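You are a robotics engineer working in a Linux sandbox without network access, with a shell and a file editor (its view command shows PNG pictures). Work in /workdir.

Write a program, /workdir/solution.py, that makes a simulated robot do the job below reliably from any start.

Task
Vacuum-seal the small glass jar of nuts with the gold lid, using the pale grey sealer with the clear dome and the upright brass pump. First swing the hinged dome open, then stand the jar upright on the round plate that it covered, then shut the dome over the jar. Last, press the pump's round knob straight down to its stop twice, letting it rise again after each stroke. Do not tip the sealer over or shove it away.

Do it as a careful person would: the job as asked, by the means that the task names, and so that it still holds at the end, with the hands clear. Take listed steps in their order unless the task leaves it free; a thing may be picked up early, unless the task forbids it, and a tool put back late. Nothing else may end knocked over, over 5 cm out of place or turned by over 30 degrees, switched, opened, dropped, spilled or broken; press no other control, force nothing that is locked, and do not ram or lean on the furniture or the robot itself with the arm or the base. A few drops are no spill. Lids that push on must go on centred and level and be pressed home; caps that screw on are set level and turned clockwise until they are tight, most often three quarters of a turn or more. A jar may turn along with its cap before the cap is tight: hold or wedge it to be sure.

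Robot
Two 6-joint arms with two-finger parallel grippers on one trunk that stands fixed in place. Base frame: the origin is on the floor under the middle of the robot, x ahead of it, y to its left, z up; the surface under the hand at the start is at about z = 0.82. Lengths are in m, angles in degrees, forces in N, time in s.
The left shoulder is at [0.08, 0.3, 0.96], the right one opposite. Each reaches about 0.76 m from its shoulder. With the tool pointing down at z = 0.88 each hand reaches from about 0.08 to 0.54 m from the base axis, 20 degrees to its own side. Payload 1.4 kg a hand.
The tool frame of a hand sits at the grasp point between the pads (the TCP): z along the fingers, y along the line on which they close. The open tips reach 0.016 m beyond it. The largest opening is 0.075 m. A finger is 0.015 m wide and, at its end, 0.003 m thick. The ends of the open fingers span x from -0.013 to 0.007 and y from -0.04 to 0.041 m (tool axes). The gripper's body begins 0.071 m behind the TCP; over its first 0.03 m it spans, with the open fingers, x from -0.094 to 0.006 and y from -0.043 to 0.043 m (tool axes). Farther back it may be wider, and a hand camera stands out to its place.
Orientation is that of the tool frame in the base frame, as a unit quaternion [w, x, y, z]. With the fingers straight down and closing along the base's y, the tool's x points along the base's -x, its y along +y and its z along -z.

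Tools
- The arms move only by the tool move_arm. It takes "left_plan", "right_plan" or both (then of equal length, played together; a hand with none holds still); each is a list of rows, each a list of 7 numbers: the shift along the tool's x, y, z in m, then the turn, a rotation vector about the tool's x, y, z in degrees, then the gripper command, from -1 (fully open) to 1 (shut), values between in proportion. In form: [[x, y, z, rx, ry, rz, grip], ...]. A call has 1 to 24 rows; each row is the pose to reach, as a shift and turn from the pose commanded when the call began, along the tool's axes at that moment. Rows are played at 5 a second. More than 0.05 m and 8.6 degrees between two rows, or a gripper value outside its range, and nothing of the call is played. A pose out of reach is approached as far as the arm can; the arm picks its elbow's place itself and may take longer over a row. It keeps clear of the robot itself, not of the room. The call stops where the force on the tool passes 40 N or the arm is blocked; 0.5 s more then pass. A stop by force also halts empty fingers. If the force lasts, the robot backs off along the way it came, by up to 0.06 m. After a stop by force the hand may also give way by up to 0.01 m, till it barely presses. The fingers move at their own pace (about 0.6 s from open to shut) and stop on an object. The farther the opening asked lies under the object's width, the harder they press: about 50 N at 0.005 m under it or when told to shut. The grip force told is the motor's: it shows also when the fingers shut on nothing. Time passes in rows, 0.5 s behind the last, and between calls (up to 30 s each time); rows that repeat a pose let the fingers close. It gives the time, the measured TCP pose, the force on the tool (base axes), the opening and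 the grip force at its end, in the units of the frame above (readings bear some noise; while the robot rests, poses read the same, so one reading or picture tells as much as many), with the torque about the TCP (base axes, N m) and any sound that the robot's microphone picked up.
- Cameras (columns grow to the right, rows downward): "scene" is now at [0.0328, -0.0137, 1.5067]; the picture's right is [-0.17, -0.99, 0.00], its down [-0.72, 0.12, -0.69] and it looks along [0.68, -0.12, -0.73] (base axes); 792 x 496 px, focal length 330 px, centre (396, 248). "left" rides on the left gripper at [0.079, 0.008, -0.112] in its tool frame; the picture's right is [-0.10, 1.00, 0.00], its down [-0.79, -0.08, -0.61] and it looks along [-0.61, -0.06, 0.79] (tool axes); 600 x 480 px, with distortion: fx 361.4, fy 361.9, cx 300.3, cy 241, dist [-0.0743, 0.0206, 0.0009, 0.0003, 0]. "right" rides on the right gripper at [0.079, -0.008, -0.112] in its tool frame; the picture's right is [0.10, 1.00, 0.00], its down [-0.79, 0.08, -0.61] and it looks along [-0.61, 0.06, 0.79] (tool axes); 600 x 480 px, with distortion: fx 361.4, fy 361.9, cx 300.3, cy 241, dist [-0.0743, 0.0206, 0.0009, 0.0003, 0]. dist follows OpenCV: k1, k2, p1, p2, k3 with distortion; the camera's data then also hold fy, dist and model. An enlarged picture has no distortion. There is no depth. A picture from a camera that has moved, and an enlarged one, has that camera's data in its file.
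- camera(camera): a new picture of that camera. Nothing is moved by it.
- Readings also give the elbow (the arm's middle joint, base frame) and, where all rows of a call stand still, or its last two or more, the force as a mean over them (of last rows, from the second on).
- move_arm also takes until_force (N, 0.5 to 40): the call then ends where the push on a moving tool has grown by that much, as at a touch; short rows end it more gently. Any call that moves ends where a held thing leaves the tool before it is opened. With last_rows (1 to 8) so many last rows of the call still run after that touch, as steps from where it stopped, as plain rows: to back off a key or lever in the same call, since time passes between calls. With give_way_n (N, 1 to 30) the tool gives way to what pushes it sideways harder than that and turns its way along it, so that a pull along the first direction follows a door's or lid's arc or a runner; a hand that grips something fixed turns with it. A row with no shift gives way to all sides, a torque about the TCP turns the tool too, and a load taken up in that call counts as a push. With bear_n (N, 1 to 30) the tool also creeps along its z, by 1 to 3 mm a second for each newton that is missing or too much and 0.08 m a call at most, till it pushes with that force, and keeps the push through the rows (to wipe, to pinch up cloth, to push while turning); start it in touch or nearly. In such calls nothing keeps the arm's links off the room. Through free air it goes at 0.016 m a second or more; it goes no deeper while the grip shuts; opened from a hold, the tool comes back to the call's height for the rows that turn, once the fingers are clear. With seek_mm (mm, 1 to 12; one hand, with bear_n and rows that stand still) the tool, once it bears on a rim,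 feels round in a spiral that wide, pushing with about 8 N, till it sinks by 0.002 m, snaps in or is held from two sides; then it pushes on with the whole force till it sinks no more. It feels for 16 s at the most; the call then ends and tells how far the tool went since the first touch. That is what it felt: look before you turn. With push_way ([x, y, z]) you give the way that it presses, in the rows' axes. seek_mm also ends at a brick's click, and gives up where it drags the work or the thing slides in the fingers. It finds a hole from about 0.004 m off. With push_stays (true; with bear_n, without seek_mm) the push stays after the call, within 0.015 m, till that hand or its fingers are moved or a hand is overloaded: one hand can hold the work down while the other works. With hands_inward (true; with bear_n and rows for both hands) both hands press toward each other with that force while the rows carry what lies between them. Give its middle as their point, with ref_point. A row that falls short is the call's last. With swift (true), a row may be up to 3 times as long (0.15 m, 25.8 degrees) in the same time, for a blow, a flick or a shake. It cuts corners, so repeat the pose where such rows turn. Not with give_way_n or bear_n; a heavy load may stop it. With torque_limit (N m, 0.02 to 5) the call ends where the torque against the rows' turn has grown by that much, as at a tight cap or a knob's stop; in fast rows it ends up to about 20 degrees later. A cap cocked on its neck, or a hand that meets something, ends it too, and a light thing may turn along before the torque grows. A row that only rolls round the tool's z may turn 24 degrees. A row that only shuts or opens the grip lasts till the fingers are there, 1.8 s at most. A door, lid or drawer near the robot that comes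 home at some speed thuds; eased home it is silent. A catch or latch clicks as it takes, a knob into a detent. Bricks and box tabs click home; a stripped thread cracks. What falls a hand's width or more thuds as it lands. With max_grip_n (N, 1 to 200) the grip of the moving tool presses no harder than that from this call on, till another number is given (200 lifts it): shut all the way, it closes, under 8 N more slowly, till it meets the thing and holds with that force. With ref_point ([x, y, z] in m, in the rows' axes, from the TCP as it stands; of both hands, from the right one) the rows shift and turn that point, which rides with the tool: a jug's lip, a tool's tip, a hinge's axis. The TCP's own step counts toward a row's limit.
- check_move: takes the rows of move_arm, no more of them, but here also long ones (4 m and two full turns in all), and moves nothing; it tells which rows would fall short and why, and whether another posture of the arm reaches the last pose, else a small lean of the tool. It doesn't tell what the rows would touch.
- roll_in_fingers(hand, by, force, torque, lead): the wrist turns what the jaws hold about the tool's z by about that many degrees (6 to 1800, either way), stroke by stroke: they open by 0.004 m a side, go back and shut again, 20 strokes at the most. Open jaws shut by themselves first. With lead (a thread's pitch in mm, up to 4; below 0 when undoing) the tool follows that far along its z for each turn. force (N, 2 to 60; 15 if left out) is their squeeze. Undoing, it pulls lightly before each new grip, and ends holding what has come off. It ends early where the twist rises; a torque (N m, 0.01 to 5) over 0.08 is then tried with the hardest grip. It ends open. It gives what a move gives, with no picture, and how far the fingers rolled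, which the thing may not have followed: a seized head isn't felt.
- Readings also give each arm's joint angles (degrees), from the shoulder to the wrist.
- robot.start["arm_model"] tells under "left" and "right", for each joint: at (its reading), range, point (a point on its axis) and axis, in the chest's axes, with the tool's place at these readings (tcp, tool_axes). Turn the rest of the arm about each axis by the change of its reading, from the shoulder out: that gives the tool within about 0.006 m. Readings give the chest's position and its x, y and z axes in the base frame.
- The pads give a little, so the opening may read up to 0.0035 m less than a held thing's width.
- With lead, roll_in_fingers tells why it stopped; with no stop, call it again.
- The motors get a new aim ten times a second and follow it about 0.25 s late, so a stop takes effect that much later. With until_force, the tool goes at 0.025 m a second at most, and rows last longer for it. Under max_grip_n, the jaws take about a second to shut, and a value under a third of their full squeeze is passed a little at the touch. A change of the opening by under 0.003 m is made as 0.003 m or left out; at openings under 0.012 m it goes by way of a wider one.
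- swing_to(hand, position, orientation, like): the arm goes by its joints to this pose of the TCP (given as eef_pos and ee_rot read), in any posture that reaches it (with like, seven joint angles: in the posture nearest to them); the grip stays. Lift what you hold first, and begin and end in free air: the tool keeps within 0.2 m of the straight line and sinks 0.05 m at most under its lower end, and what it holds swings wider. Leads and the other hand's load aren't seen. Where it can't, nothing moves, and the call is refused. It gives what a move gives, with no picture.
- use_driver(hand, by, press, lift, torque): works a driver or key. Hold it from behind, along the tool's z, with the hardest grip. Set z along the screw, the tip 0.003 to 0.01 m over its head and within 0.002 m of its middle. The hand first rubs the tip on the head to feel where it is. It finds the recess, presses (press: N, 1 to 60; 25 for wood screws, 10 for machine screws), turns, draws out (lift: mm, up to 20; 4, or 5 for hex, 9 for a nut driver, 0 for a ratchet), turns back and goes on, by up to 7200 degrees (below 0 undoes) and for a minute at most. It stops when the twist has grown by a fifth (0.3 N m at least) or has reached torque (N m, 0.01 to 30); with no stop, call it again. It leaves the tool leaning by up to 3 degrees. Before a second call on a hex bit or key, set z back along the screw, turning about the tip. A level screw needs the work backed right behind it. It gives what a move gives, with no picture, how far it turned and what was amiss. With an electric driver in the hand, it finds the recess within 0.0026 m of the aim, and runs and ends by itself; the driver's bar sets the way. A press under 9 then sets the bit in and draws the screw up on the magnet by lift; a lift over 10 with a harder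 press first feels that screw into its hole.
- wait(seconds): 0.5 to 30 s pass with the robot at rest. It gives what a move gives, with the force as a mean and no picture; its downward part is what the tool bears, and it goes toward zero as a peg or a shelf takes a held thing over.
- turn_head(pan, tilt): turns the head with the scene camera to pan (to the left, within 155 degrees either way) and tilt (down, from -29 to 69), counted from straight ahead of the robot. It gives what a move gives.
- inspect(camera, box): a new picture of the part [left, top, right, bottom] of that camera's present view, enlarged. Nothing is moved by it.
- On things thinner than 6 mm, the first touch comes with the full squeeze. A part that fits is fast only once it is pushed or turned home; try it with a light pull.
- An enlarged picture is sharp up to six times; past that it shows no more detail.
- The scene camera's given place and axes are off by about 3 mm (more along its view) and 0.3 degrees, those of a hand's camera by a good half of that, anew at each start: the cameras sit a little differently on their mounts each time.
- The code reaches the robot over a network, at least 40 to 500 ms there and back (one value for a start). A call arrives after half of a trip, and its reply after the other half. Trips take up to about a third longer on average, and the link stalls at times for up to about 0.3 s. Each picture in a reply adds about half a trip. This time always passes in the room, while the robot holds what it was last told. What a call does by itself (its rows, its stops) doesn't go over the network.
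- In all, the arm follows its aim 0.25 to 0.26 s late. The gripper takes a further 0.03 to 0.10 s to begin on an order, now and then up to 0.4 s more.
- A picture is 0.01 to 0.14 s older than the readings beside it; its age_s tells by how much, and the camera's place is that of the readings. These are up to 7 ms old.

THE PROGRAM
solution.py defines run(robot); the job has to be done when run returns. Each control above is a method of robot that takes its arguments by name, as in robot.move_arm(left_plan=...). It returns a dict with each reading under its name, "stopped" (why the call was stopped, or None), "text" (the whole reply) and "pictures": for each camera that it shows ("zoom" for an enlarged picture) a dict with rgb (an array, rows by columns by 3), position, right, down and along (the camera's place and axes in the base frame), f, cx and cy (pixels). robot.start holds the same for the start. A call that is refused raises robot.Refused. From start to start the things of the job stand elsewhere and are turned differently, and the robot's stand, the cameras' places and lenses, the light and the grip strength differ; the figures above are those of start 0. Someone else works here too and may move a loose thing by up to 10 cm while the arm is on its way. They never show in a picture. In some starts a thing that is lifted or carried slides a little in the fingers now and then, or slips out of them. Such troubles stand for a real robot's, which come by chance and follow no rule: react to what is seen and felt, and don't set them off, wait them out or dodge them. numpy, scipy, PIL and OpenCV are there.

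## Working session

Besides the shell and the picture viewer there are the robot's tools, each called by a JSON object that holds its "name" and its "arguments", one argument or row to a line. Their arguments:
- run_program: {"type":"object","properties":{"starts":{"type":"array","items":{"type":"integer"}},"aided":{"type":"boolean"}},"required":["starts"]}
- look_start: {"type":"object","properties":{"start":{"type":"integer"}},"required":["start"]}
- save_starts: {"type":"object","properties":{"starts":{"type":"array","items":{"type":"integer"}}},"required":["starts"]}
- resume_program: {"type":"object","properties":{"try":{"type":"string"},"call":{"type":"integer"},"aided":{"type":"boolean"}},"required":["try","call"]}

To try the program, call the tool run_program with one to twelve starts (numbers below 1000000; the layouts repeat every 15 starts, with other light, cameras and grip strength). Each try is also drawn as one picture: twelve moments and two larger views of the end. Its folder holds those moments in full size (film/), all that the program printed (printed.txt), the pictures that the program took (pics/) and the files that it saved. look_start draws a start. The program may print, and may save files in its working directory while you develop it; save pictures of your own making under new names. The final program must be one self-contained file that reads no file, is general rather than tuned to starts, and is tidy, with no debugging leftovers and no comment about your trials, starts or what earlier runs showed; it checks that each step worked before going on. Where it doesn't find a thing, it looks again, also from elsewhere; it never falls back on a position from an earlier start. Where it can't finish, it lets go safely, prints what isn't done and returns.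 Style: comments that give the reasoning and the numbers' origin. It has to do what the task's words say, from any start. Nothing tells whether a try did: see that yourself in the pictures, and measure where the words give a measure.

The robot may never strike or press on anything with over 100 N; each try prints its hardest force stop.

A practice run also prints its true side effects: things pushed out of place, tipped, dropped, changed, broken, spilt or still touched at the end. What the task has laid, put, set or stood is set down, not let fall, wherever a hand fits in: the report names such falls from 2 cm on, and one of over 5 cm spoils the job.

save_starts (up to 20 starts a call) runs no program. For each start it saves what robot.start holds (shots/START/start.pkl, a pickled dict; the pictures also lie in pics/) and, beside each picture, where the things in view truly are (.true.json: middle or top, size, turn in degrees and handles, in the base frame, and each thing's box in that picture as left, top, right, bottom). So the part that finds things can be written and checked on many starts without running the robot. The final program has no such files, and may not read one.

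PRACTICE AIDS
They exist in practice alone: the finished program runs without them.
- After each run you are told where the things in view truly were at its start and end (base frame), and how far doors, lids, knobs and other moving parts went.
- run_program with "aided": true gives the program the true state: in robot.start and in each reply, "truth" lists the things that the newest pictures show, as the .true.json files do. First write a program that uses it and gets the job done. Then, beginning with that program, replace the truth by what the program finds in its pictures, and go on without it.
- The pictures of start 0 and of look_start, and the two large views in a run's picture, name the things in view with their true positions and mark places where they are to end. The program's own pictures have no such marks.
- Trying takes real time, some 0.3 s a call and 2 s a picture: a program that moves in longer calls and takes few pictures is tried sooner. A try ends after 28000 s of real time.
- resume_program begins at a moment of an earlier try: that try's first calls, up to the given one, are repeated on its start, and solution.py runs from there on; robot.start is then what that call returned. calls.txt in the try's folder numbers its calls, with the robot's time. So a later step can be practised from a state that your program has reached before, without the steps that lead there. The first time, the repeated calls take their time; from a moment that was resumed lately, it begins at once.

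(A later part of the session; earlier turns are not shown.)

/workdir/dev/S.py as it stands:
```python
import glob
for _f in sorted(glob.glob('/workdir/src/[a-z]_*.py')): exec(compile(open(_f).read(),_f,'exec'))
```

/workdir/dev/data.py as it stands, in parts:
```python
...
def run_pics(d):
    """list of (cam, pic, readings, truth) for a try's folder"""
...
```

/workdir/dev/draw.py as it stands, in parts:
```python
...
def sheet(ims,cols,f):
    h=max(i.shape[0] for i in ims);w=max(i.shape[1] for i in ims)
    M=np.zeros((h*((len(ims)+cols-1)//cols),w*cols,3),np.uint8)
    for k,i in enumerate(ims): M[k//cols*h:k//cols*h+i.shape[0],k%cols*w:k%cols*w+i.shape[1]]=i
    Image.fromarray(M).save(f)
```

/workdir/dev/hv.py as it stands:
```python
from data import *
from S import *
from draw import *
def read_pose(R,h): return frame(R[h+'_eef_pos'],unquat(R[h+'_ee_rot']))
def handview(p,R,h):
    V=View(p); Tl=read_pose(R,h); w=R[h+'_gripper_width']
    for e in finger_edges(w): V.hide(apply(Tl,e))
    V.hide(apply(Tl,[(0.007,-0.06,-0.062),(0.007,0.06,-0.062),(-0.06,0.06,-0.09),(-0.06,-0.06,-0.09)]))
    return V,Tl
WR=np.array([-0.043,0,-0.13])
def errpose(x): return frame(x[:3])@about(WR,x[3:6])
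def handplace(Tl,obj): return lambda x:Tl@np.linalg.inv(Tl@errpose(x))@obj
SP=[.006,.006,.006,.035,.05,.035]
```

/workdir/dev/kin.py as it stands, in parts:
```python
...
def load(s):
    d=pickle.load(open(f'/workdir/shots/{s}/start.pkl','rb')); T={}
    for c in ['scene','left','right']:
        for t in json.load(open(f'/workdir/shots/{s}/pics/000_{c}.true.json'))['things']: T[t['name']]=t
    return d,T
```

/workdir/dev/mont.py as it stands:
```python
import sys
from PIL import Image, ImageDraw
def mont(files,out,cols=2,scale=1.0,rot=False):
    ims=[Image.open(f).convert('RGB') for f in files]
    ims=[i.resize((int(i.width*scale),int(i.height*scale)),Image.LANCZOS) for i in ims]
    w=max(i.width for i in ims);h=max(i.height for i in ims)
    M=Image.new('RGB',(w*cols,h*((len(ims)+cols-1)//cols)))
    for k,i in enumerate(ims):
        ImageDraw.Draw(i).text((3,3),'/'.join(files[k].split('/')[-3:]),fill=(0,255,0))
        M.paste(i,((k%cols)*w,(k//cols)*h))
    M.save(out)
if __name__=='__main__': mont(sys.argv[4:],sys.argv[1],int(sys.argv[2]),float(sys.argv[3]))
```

{"name": "run_program", "arguments": {
  "starts": [1,3,12],
  "aided": true
}}

```text
start 1: the program ran to its end; ended at 187 s after 135 calls; force stops 0; side effects: none; picture: runs/011_start1/film.png
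truly, at the start (base frame, m): vacuum bell middle [0.657, -0.07, 0.925], turned to -0.0 degrees (shut 0.0, open 88.0); nut jar middle [0.478, 0.122, 0.864], turned -77.0 degrees; vacuum bell plate top [0.661, -0.07, 0.85], turned -90.0 degrees; vacuum pump middle [0.681, -0.195, 1.026], slid to -0.0 (shut 0.0, open 0.065); candle mould middle [0.48, 0.3, 0.865], turned 90.0 degrees; crown cap middle [0.459, -0.32, 0.823], turned 90.0 degrees; crown cap middle [0.469, -0.365, 0.823], turned 90.0 degrees; beeswax cake middle [0.47, 0.395, 0.831], turned 90.0 degrees; crown cap middle [0.468, -0.41, 0.823], turned 90.0 degrees; crown cap middle [0.467, -0.455, 0.823], turned 90.0 degrees; uncapped cider bottle middle [0.58, -0.335, 0.915], turned -90.0 degrees; beeswax cake middle [0.47, 0.47, 0.831], turned 90.0 degrees; nut jar lid middle [0.478, 0.122, 0.905], turned -77.0 degrees; uncapped cider bottle middle [0.58, -0.41, 0.915], turned -90.0 degrees; press bench crown cap drawer middle [0.548, 0.393, 0.688], slid to 0.0 (shut 0.0, open 0.344); vent button middle [0.561, -0.07, 0.852], slid to -0.0 (shut 0.0, open 0.003)
truly, at the end (base frame, m): vacuum bell middle [0.659, -0.073, 0.925], turned to -0.0 degrees (shut 0.0, open 88.0); nut jar middle [0.662, -0.075, 0.894], turned -108.0 degrees; vacuum pump middle [0.679, -0.198, 1.026], slid to -0.0 (shut 0.0, open 0.065); candle mould middle [0.48, 0.3, 0.865], turned 90.0 degrees; crown cap middle [0.459, -0.32, 0.823], turned 90.0 degrees; beeswax cake middle [0.47, 0.395, 0.831], turned 90.0 degrees; crown cap middle [0.469, -0.365, 0.823], turned 90.0 degrees; crown cap middle [0.468, -0.41, 0.823], turned 90.0 degrees; beeswax cake middle [0.47, 0.47, 0.831], turned 90.0 degrees; crown cap middle [0.467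, -0.455, 0.823], turned 90.0 degrees; uncapped cider bottle middle [0.58, -0.335, 0.915], turned -90.0 degrees; uncapped cider bottle middle [0.58, -0.41, 0.915], turned -90.0 degrees; wax tap middle [0.687, 0.362, 1.003], turned to 0.0 degrees (shut 0.0, open 90.0); vent button middle [0.564, -0.069, 0.852], slid to -0.0 (shut 0.0, open 0.003); apple pulp cake middle [0.47, -0.62, 0.845], turned 90.0 degrees
truly, parts that move: vacuum bell turns from 0 (shut) to 88 (open) degrees: -0 at the start, -0 to 72.3 on the way, -0 at the end; vacuum pump slides from 0 (shut) to 65 (open) mm: -0 at the start, -0 to 1.2 on the way, -0 at the end; press bench crown cap drawer slides from 0 (shut) to 344 (open) mm: 0 at the start, 0 to 0 on the way, 0 at the end; vent button slides from 0 (shut) to 3 (open) mm: -0 at the start, -0 to -0 on the way, -0 at the end; wax tap turns from 0 (shut) to 90 (open) degrees: 0 at the start, 0 to 0 on the way, 0 at the end; press bench candle drawer slides from 0 (shut) to 344 (open) mm: 0 at the start, 0 to 0 on the way, 0 at the end; crown capper lever turns from 0 (shut) to 72 (open) degrees: 0 at the start, 0 to 0 on the way, 0 at the end; wax melter dial turns from 0 (shut) to 160 (open) degrees: 0 at the start, 0 to 0 on the way, 0 at the end
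0.1]
  #15 grip w=0.0109 f=24.8
     73 9 6/5.0 27/3.8 46/3.2 63/3.0 69/1.6 73.1
  #23 grip w=0.0749 f=0.1
  #29 find_sealer 0.97 [ 0.667 -0.068  0.854]
  #30 find_jar 0.87 [0.481 0.123 0.823]
  t=45.4 angle=72.0 jar-plate=[-186.  191.  -31.] nb=2 TRUE angle=71.3 jar-plate=[-183.  192.  -30.]
place_jar
    room=0.0251 arm=right skew=0.0 pitch=40.0 yaw=0.0
  #32 jar 0.89 [-0.3 -3.6 -5.2] [0.3 1.4 1.5]
  #35 jar 0.80 [ 0.1 -1.9  2. ] [0.2 0.4 0.3]
  #38 jar 0.76 [ 1.4 -2.2 -2.4] [0.  1.1 0.5]
  #42 jar 0.82 [-1.4 -0.4  2. ] [ 0.2  0.2 -0.1]
  #44 jar 0.77 [ 1.9 -2.2  0.7] [ 0.1 -0.6  0.3]
  #45 grip w=0.071 f=31.0
  #48 look_at_held 0.71 [ 1.  -0.2 -1.1] 0.0
  #51 sealer 0.90 [-0.6  2.7  1.8] [-2.9 -2.  -1.7]
  #52 look_at_held 0.71 [-4.2 -0.4  3.4] 0.2
  #58 grip w=0.0749 f=0.1
  #64 find_sealer 0.92 [ 0.667 -0.068  0.854]
  #65 find_jar 0.88 [ 0.665 -0.069  0.854]
  t=89.6 angle=72.5 jar-plate=[-1. -1.  0.] nb=1 TRUE angle=72.3 jar-plate=[-1. -2.  0.]
shut_dome
  #67 sealer 0.88 [-4.5  4.7  3.1] [ 2.1 -0.3 -1.3]
  #70 dome 0.58 [6.2 4.5 4.7] [-1.5 -0.  -0.3]
  #72 grip w=0.0109 f=17.2
     73 9 56/3.3 39/3.6 20/3.2 5/2.3 0.3
  #80 grip w=0.0749 f=0.1
  #86 find_sealer 0.90 [ 0.666 -0.068  0.854]
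  t=127.4 angle=0.0 jar-plate=[-1. -2.  0.] nb=1 TRUE angle=-0.0 jar-plate=[-1. -2.  0.]
  #87 needle 0.99 [ 0.666 -0.068  0.854]
    needle=-0.5231
pump
  #89 sealer 0.88 [-5.  -2.6 -4.3] [ 1.7 -0.3  0.5]
  #91 pump 0.82 [5.  3.1 3.4] [-0.7  1.   0.5]
  #94 pump 0.71 [ 0.4  0.5 -0.6] [-0.1  0.2  0.2]
  #97 note: ['stopped in row 12 (right hand): the arm was blocked (hand on something outside); the commanded pose is now the measured one']
  #100 needle 0.99 [ 0.665 -0.068  0.854]
    needle=42.3486
    force=30 ratio=0.8218
  #106 pump 0.76 [ 0.9 -0.7  3.1] [ 0.  -0.3  0.6]
  #108 note: ['stopped in row 12 (right hand): the arm was blocked (hand on something outside); the commanded pose is now the measured one']
  #111 needle 0.99 [ 0.664 -0.068  0.854]
    needle=76.777
    force=30 ratio=0.8258
  #116 pump 0.77 [-0.6 -0.6  0.3] [ 0.1 -0.4  0.2]
  #119 needle 0.99 [ 0.664 -0.068  0.854]
    needle=101.8615
    force=24 ratio=0.8463
  #123 pump 0.71 [0.8 0.1 0.2] [-0.1  0.1  0.1]
  #128 needle 0.99 [ 0.664 -0.068  0.854]
    needle=123.543
    force=20 ratio=0.843
  #134 find_sealer 0.90 [ 0.669 -0.07   0.854]
  t=186.4 angle=0.0 jar-plate=[-4.  1.  0.] nb=1 TRUE angle=-0.0 jar-plate=[-1.  1.  0.]
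  #135 needle 0.99 [ 0.669 -0.07   0.854]
    needle=121.4227
Done.

start 3: the program ran to its end; ended at 193 s after 130 calls; force stops 0; side effects: none; picture: runs/011_start3/film.png
truly, at the start (base frame, m): vacuum bell middle [0.486, -0.08, 0.925], turned to -0.0 degrees (shut 0.0, open 88.0); nut jar middle [0.514, 0.141, 0.864], turned -36.0 degrees; vacuum bell plate top [0.49, -0.08, 0.85], turned -90.0 degrees; vacuum pump middle [0.51, -0.205, 1.026], slid to -0.0 (shut 0.0, open 0.065); crown cap middle [0.409, -0.37, 0.823], turned 90.0 degrees; beeswax cake middle [0.42, 0.345, 0.831], turned 90.0 degrees; crown cap middle [0.419, -0.415, 0.823], turned 90.0 degrees; candle mould middle [0.43, 0.25, 0.865], turned 90.0 degrees; uncapped cider bottle middle [0.53, -0.385, 0.915], turned -90.0 degrees; beeswax cake middle [0.42, 0.42, 0.831], turned 90.0 degrees; crown cap middle [0.418, -0.46, 0.823], turned 90.0 degrees; jar vacuum bell middle [0.48, -0.12, 0.89], turned -90.0 degrees; uncapped cider bottle middle [0.53, -0.46, 0.915], turned -90.0 degrees; vent button middle [0.39, -0.08, 0.852], slid to -0.0 (shut 0.0, open 0.003); nut jar lid middle [0.514, 0.141, 0.905], turned -36.0 degrees; press bench candle drawer middle [0.498, -0.133, 0.688], slid to 0.0 (shut 0.0, open 0.344)
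truly, at the end (base frame, m): vacuum bell middle [0.486, -0.081, 0.925], turned to -0.0 degrees (shut 0.0, open 88.0); nut jar middle [0.494, -0.082, 0.894], turned -52.0 degrees; vacuum bell plate top [0.491, -0.081, 0.85], turned -91.0 degrees; vacuum pump middle [0.509, -0.206, 1.026], slid to -0.0 (shut 0.0, open 0.065); candle mould middle [0.43, 0.25, 0.865], turned 90.0 degrees; beeswax cake middle [0.42, 0.345, 0.831], turned 90.0 degrees; crown cap middle [0.409, -0.37, 0.823], turned 90.0 degrees; beeswax cake middle [0.42, 0.42, 0.831], turned 90.0 degrees; crown cap middle [0.419, -0.415, 0.823], turned 90.0 degrees; uncapped cider bottle middle [0.53, -0.385, 0.915], turned -90.0 degrees; crown cap middle [0.418, -0.46, 0.823], turned 90.0 degrees; vent button middle [0.391, -0.08, 0.852], slid to -0.0 (shut 0.0, open 0.003); nut jar lid middle [0.494, -0.082, 0.935], turned -52.0 degrees; uncapped cider bottle middle [0.53, -0.46, 0.915], turned -90.0 degrees; crown cap middle [0.417, -0.505, 0.823], turned 90.0 degrees; jar vacuum bell middle [0.48, -0.121, 0.89], turned -91.0 degrees
truly, parts that move: vacuum bell turns from 0 (shut) to 88 (open) degrees: -0 at the start, -0 to 86.7 on the way, -0 at the end; vacuum pump slides from 0 (shut) to 65 (open) mm: -0 at the start, -0 to 5.5 on the way, -0 at the end; vent button slides from 0 (shut) to 3 (open) mm: -0 at the start, -0 to -0 on the way, -0 at the end; press bench candle drawer slides from 0 (shut) to 344 (open) mm: 0 at the start, 0 to 0 on the way, 0 at the end; press bench crown cap drawer slides from 0 (shut) to 344 (open) mm: 0 at the start, 0 to 0 on the way, 0 at the end; wax tap turns from 0 (shut) to 90 (open) degrees: 0 at the start, 0 to 0 on the way, 0 at the end; crown capper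 lever turns from 0 (shut) to 72 (open) degrees: 0 at the start, 0 to 0 on the way, 0 at the end; wax melter dial turns from 0 (shut) to 160 (open) degrees: 0 at the start, 0 to 0 on the way, 0 at the end
3]
  #13 dome 0.88 [-3.3  1.8  2.3] [-0.2  0.5  0. ]
  #15 grip w=0.0109 f=17.6
     85 20 8/5.0 26/5.1 45/4.6 64/3.6 77/2.8 82/1.9 85.0
  #24 grip w=0.0748 f=0.1
  #30 find_sealer 0.96 [ 0.483 -0.078  0.854]
  #31 find_jar 0.89 [0.507 0.143 0.824]
  t=48.9 angle=86.5 jar-plate=[ 24. 221. -30.] nb=3 TRUE angle=86.7 jar-plate=[ 24. 221. -30.]
place_jar
    room=0.0232 arm=right skew=0.0 pitch=45.0 yaw=0.0
  #33 jar 0.87 [ 2.2 -0.2  0.8] [-0.5  3.1  0.7]
  #36 jar 0.81 [0.  1.7 0.8] [-0.1  0.  -0.3]
  #39 jar 0.84 [0.5 0.  0.3] [-0.2  0.1  0.2]
  #41 jar 0.77 [0.2 0.8 0.6] [-0.2 -0.1  0. ]
  #42 grip w=0.07 f=35.4
  #45 look_at_held 0.78 [0. 0. 0.] 0.0
  #48 sealer 0.76 [ 0.3  0.7 -1.3] [ 0.6 -0.4  0.9]
  #49 look_at_held 0.80 [0. 0. 0.] 0.0
  #55 grip w=0.0751 f=0.1
  #61 find_sealer 0.89 [ 0.483 -0.078  0.855]
  #62 find_jar 0.87 [ 0.487 -0.079  0.855]
  t=91.7 angle=86.5 jar-plate=[ 3. -1.  0.] nb=3 TRUE angle=86.7 jar-plate=[ 4. -1.  0.]
shut_dome
  #64 sealer 0.89 [-0.2 -4.3 -3.1] [ 0.7 -3.1 -1.4]
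  #67 dome 0.77 [9.1 5.3 1.5] [-0.9 -0.5  0.5]
  #70 grip w=0.0109 f=16.2
     85 20 71/4.9 53/5.1 34/4.3 12/2.8 4/2.5 0.3
  #79 grip w=0.0751 f=0.0
  #85 find_sealer 0.87 [ 0.483 -0.078  0.855]
  t=134.9 angle=0.0 jar-plate=[ 4. -1. -0.] nb=3 TRUE angle=-0.0 jar-plate=[ 4. -1.  0.]
  #86 needle 1.00 [ 0.483 -0.078  0.855]
    needle=0.0077
pump
  #88 sealer 0.88 [-8.  -4.8 -1.8] [ 1.1  0.3 -0.4]
  #90 pump 0.91 [ 3.1  3.9 -0.7] [-1.1  1.8  1.5]
  #94 pump 0.90 [-0.7  1.4  0.4] [-0.3 -0.3  0.2]
  #97 note: ['stopped in row 11 (right hand): the arm was blocked (hand on something outside); the commanded pose is now the measured one']
  #100 needle 1.00 [ 0.483 -0.078  0.855]
    needle=43.3741
    force=30 ratio=0.8193
  #102 pump 0.87 [ 0.1 -0.9  0.3] [ 0.1 -0.1  0.1]
  #104 note: ['stopped in row 12 (right hand): the arm was blocked (hand on something outside); the commanded pose is now the measured one']
  #107 needle 1.00 [ 0.482 -0.078  0.855]
    needle=79.428
    force=30 ratio=0.8166
  #109 pump 0.86 [ 0.2 -0.3  1.3] [ 0.  -0.2  0.1]
  #112 needle 1.00 [ 0.482 -0.078  0.855]
    needle=103.4708
    force=24 ratio=0.8503
  #119 pump 0.87 [ 0.2  1.3 -0.9] [-0.2  0.3 -0.1]
  #123 needle 1.00 [ 0.482 -0.078  0.855]
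    needle=123.2551
    force=20 ratio=0.8551
  #129 find_sealer 0.87 [ 0.483 -0.078  0.855]
  t=192.0 angle=0.0 jar-plate=[ 3. -0. -0.] nb=3 TRUE angle=-0.0 jar-plate=[3. 0. 0.]
  #130 needle 1.00 [ 0.483 -0.078  0.855]
    needle=122.6392
Done.

start 12: the program ran to its end; ended at 251 s after 133 calls; force stops 0; side effects: none; picture: runs/011_start12/film.png
truly, at the start (base frame, m): vacuum bell middle [0.536, 0.036, 0.925], turned to -0.0 degrees (shut 0.0, open 88.0); nut jar middle [0.498, 0.24, 0.864], turned -141.0 degrees; vacuum pump middle [0.56, -0.089, 1.026], slid to -0.0 (shut 0.0, open 0.065); crown cap middle [0.459, -0.27, 0.823], turned 90.0 degrees; crown cap middle [0.469, -0.315, 0.823], turned 90.0 degrees; candle mould middle [0.48, 0.35, 0.865], turned 90.0 degrees; crown cap middle [0.468, -0.36, 0.823], turned 90.0 degrees; nut jar lid middle [0.498, 0.24, 0.905], turned -141.0 degrees; crown cap middle [0.467, -0.405, 0.823], turned 90.0 degrees; beeswax cake middle [0.47, 0.445, 0.831], turned 90.0 degrees; uncapped cider bottle middle [0.58, -0.285, 0.915], turned -90.0 degrees; uncapped cider bottle middle [0.58, -0.36, 0.915], turned -90.0 degrees; beeswax cake middle [0.47, 0.52, 0.831], turned 90.0 degrees; vent button middle [0.44, 0.036, 0.852], slid to -0.0 (shut 0.0, open 0.003); apple pulp cake middle [0.47, -0.57, 0.845], turned 90.0 degrees; press bench crown cap drawer middle [0.548, 0.442, 0.688], slid to 0.0 (shut 0.0, open 0.344)
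truly, at the end (base frame, m): vacuum bell middle [0.543, 0.031, 0.925], turned to -0.0 degrees (shut 0.0, open 88.0); nut jar middle [0.549, 0.03, 0.894], turned -167.0 degrees; vacuum bell plate top [0.547, 0.03, 0.85], turned -95.0 degrees; vacuum pump middle [0.556, -0.096, 1.026], slid to -0.0 (shut 0.0, open 0.065); candle mould middle [0.48, 0.35, 0.865], turned 90.0 degrees; crown cap middle [0.459, -0.27, 0.823], turned 90.0 degrees; crown cap middle [0.469, -0.315, 0.823], turned 90.0 degrees; crown cap middle [0.468, -0.36, 0.823], turned 90.0 degrees; crown cap middle [0.467, -0.405, 0.823], turned 90.0 degrees; beeswax cake middle [0.47, 0.445, 0.831], turned 90.0 degrees; uncapped cider bottle middle [0.58, -0.285, 0.915], turned -90.0 degrees; uncapped cider bottle middle [0.58, -0.36, 0.915], turned -90.0 degrees; vent button middle [0.448, 0.04, 0.852], slid to -0.0 (shut 0.0, open 0.003); apple pulp cake middle [0.47, -0.57, 0.845], turned 90.0 degrees; nut jar lid middle [0.549, 0.03, 0.935], turned -167.0 degrees; wax tap middle [0.687, 0.412, 1.003], turned to 0.0 degrees (shut 0.0, open 90.0)
truly, parts that move: vacuum bell turns from 0 (shut) to 88 (open) degrees: -0 at the start, -0 to 81 on the way, -0 at the end; vacuum pump slides from 0 (shut) to 65 (open) mm: -0 at the start, -0 to 4 on the way, -0 at the end; vent button slides from 0 (shut) to 3 (open) mm: -0 at the start, -0 to -0 on the way, -0 at the end; press bench crown cap drawer slides from 0 (shut) to 344 (open) mm: 0 at the start, 0 to 0 on the way, 0 at the end; wax tap turns from 0 (shut) to 90 (open) degrees: 0 at the start, 0 to 0 on the way, 0 at the end; press bench candle drawer slides from 0 (shut) to 344 (open) mm: 0 at the start, 0 to 0 on the way, 0 at the end;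 crown capper lever turns from 0 (shut) to 72 (open) degrees: 0 at the start, 0 to 0 on the way, 0 at the end; wax melter dial turns from 0 (shut) to 160 (open) degrees: 0 at the start, 0 to 0 on the way, 0 at the end
en_dome
  #10 sealer 0.96 [-1.   2.4  0.3] [-1.5  0.7  0.8]
  #12 dome 0.79 [ 5.9 -2.9 -8.3] [-0.2 -0.5 -0.2]
  #15 grip w=0.0105 f=21.3
     85 20 9/5.0 30/3.7 47/4.2 63/6.4 78/4.1 83.7
  #23 grip w=0.075 f=0.1
  #29 find_sealer 0.94 [0.539 0.037 0.853]
  #30 find_jar 0.85 [0.494 0.241 0.822]
  t=58.7 angle=81.0 jar-plate=[-45. 204. -31.] nb=3 TRUE angle=80.9 jar-plate=[-44. 205. -30.]
place_jar
    room=0.0152 arm=left skew=0.0 pitch=40.0 yaw=0.0
  #32 jar 0.88 [-7.1 -0.4  6.5] [ 0.8  2.5 -0.9]
  #35 jar 0.87 [-1.3 -0.2  0.6] [ 0.1  0.4 -0.1]
  #38 jar 0.87 [0. 0. 0.] [0. 0. 0.]
  #40 jar 0.77 [0.7 0.7 0.1] [ 0.2  0.4 -0.4]
  #41 grip w=0.0693 f=32.8
  #44 look_at_held 0.75 [ 0.3  0.2 -0.4] 0.1
  #47 sealer 0.50 [3.4 2.  0.2] [-0.2 -1.4  0.3]
  #48 look_at_held 0.73 [0. 0. 0.] 0.0
  #54 grip w=0.075 f=0.1
  #60 find_sealer 0.86 [0.539 0.037 0.853]
  #61 find_jar 0.85 [0.54  0.037 0.853]
  t=112.9 angle=81.0 jar-plate=[ 1.  0. -0.] nb=4 TRUE angle=81.0 jar-plate=[1. 1. 0.]
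shut_dome
  #63 sealer 0.89 [-2.3  0.4  1.2] [-0.8 -1.1  1.3]
  #66 dome 0.60 [-0.4 -3.5 -0.3] [ 0.5 -0.1  0.2]
  #69 grip w=0.0107 f=21.8
     85 20 66/4.6 49/5.2 28/3.8 8/2.5 3/2.5 0.5
  #78 grip w=0.075 f=0.0
  #84 find_sealer 0.87 [0.538 0.037 0.853]
  t=166.3 angle=0.0 jar-plate=[ 1.  0. -1.] nb=4 TRUE angle=-0.0 jar-plate=[1. 1. 0.]
  #85 needle 0.99 [0.538 0.037 0.853]
    needle=-0.3098
pump
  #87 sealer 0.89 [ 4.2  0.4 -5.2] [-0.6 -0.8  0.1]
  #90 pump 0.78 [-6.3  1.8 -2.1] [-0.4 -2.1  0.2]
  #94 pump 0.83 [-1.1  0.4 -1.6] [-0.   0.  -0.4]
  #97 note: ['stopped in row 11 (right hand): the arm was blocked (hand on something outside); the commanded pose is now the measured one']
  #100 needle 0.99 [0.535 0.036 0.853]
    needle=44.4382
    force=30 ratio=0.8138
  #105 pump 0.89 [0.9 1.2 0.4] [-0.2  0.1 -0.1]
  #109 note: ['stopped in row 12 (right hand): the arm was blocked (hand on something outside); the commanded pose is now the measured one']
  #112 needle 0.99 [0.534 0.036 0.853]
    needle=80.2072
    force=30 ratio=0.8171
  #116 pump 0.89 [0.2 2.9 2.3] [-0.5 -0.4  0.1]
  #120 needle 0.99 [0.534 0.036 0.853]
    needle=105.182
    force=24 ratio=0.8437
  #122 pump 0.90 [0.  0.6 0.5] [-0.1 -0.1 -0.3]
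  #126 needle 0.99 [0.534 0.036 0.853]
    needle=126.2838
    force=20 ratio=0.8435
  #132 find_sealer 0.85 [0.544 0.031 0.853]
  t=248.4 angle=0.0 jar-plate=[-4.  6. -1.] nb=4 TRUE angle=-0.0 jar-plate=[2. 8. 0.]
  #133 needle 0.99 [0.544 0.031 0.853]
    needle=121.758
Done.
```

```bash
cd /workdir; d=runs/011_start; python3 dev/mont.py tmp/m1.png 3 1.0 ${d}1/fit_070.jpg ${d}12/fit_066.jpg ${d}12/fit_047.jpg ${d}1/fit_048.jpg ${d}1/fit_052.jpg ${d}1/fit_044.jpg ${d}3/fit_067.jpg ${d}3/fit_045.jpg ${d}1/fit_094.jpg; head -8 ${d}1/printed.txt ${d}3/printed.txt ${d}12/printed.txt
```

```text
==> runs/011_start1/printed.txt <==
  #0 __init__ 0.74 [-3.  -0.7  1.1]
  #0 __init__ 0.97 [-0.3 -1.   1.5]
  #7 find_sealer 0.95 [ 0.666 -0.068  0.854]
  #8 find_jar 0.87 [0.481 0.123 0.823]
  t=8.4 angle=0.0 jar-plate=[-185.  191.  -31.] nb=1 TRUE angle=-0.0 jar-plate=[-183.  192.  -30.]
open_dome
  #10 sealer 0.95 [-6.9 -5.5 12.4] [-0.6  3.2 -1.8]
  #12 dome 0.80 [ 2.7  1.2 -0.8] [-0.3  0.1  0.1]

==> runs/011_start3/printed.txt <==
  #0 __init__ 0.82 [-3.1  0.2  1.6]
  #0 __init__ 0.64 [-0.1  0.4  1.3]
  #7 find_sealer 0.93 [ 0.483 -0.078  0.855]
  #8 find_jar 0.90 [0.507 0.143 0.825]
  t=8.5 angle=0.0 jar-plate=[ 24. 221. -30.] nb=3 TRUE angle=-0.0 jar-plate=[ 24. 221. -30.]
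open_dome
  #10 sealer 0.95 [ 0.3  1.7 -2.1] [ 2.6 -0.6 -3.3]
  #13 dome 0.88 [-3.3  1.8  2.3] [-0.2  0.5  0. ]

==> runs/011_start12/printed.txt <==
  #0 __init__ 0.94 [0.1 1.2 2.1]
  #0 __init__ 0.74 [-2.6 -0.2  1.5]
  #7 find_sealer 0.94 [0.537 0.037 0.853]
  #8 find_jar 0.86 [0.494 0.24  0.823]
  t=10.5 angle=0.0 jar-plate=[-43. 204. -31.] nb=4 TRUE angle=-0.0 jar-plate=[-42. 204. -30.]
open_dome
  #10 sealer 0.96 [-1.   2.4  0.3] [-1.5  0.7  0.8]
  #12 dome 0.79 [ 5.9 -2.9 -8.3] [-0.2 -0.5 -0.2]
```

View /workdir/tmp/m1.png

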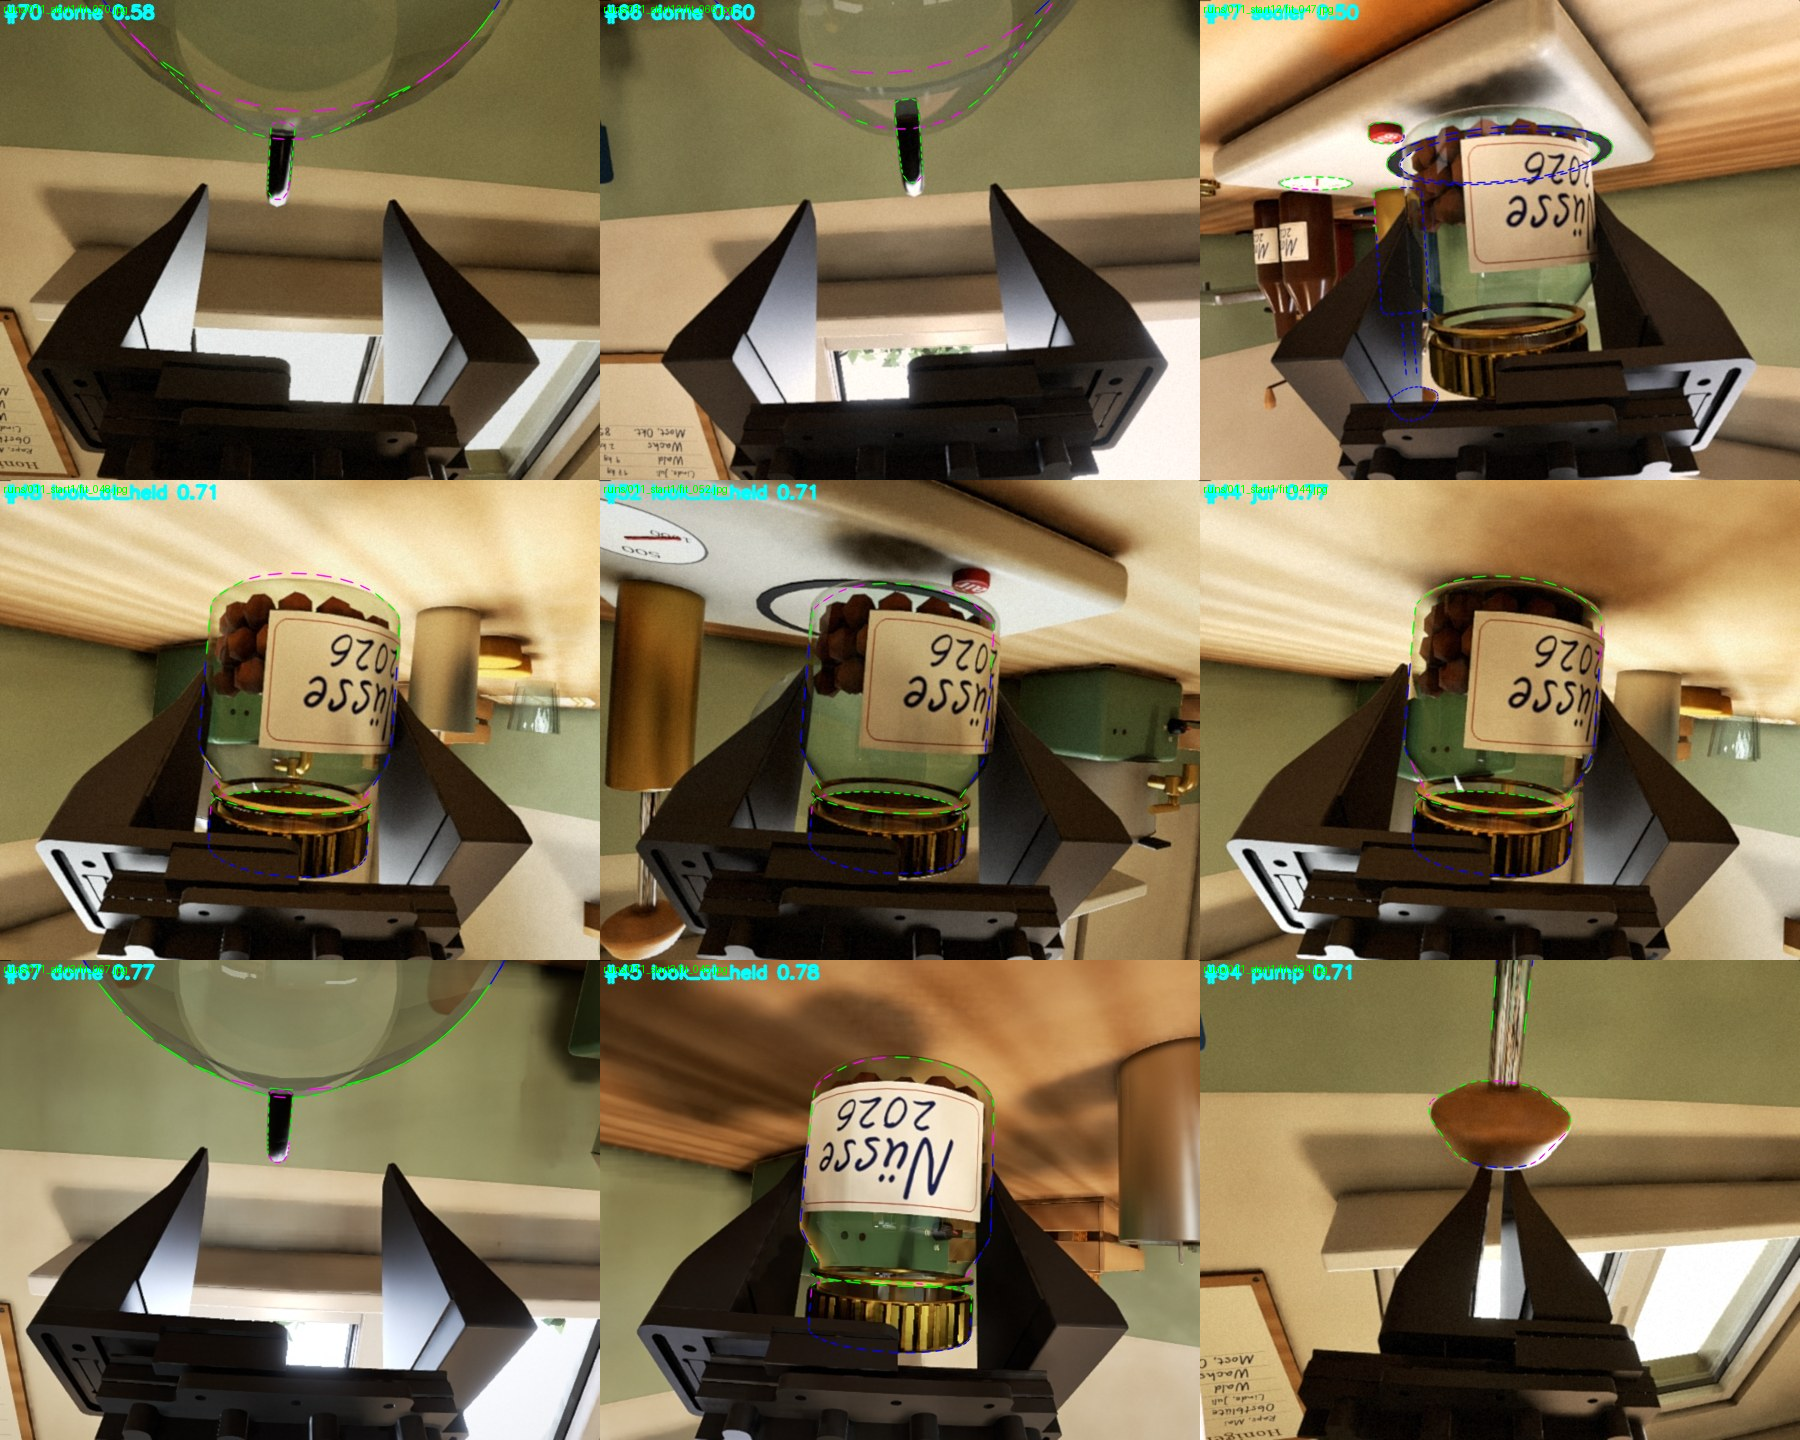

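```bash
cd /workdir; cat > dev/v10.py <<'E'
import sys,time; sys.path.insert(0,'dev')
from hv import *
ims=[]
for d,n in(('011_start1','044'),('011_start3','041'),('011_start12','040'),('010_start0','036')):
    f=glob.glob(f'runs/{d}/pics/{n}_*.png')[0]
    a=np.array(Image.open(f).convert('RGB'))[250:420,180:430]; b=np.array(Image.open(f'runs/{d}/fit_{n}.jpg'))[250:420,180:430]
    ims+=[cv2.resize(x,None,fx=3,fy=3,interpolation=cv2.INTER_CUBIC)[::-1,::-1] for x in(a,b)]
sheet(ims[:6],2,'tmp/m1.png')
E
python3 dev/v10.py
```

```text
Traceback (most recent call last):
  File "/workdir/dev/v10.py", line 5, in <module>
    f=glob.glob(f'runs/{d}/pics/{n}_*.png')[0]
      ~~~~~~~~~~~~~~~~~~~~~~~~~~~~~~~~~~~~~^^^
IndexError: list index out of range
```

View /workdir/tmp/m1.png

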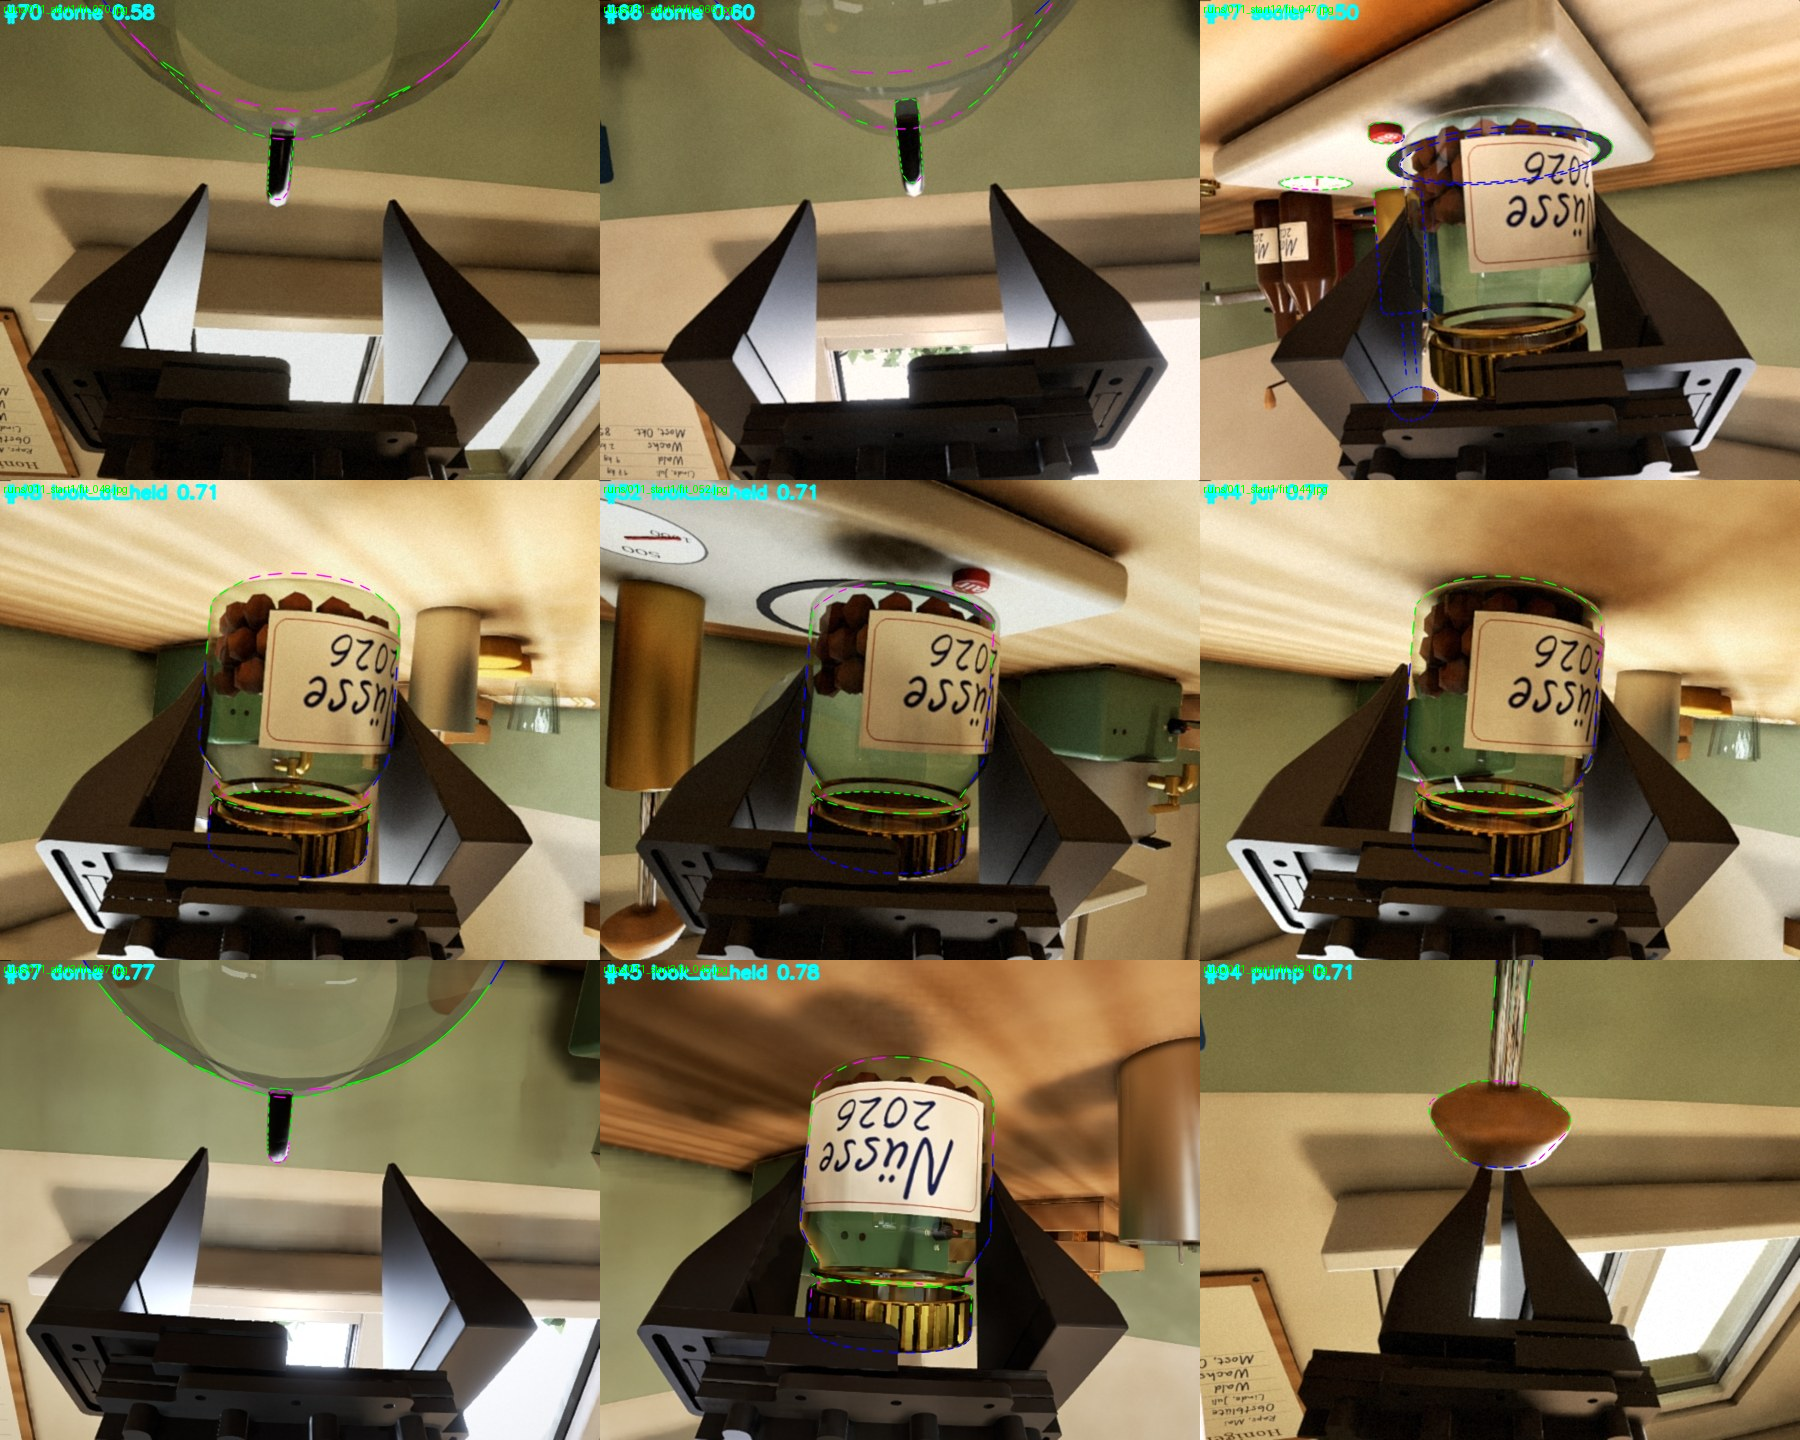

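```bash
cd /workdir; cat >> dev/data.py <<'E'
def by_call(d):
    L=pickle.load(open(d+'/log.pkl','rb')); P=run_pics(d); idx=[i for i,(n,k,e) in enumerate(L) for c in e['pictures']]
    return {i:p for i,p in zip(idx,P)}
E
cat > dev/v10.py <<'E'
import sys,time; sys.path.insert(0,'dev')
from hv import *
ims=[]
for d,n in(('011_start1',44),('011_start3',41),('011_start12',40)):
    a=by_call(f'runs/{d}')[n][1]['rgb'][250:420,180:430]; b=np.array(Image.open(f'runs/{d}/fit_{n:03d}.jpg'))[250:420,180:430]
    ims+=[cv2.resize(x,None,fx=2.4,fy=2.4,interpolation=cv2.INTER_CUBIC)[::-1,::-1] for x in(a,b)]
sheet(ims[:6],2,'tmp/m2.png')
E
python3 dev/v10.py
```

```text
(no output)
```

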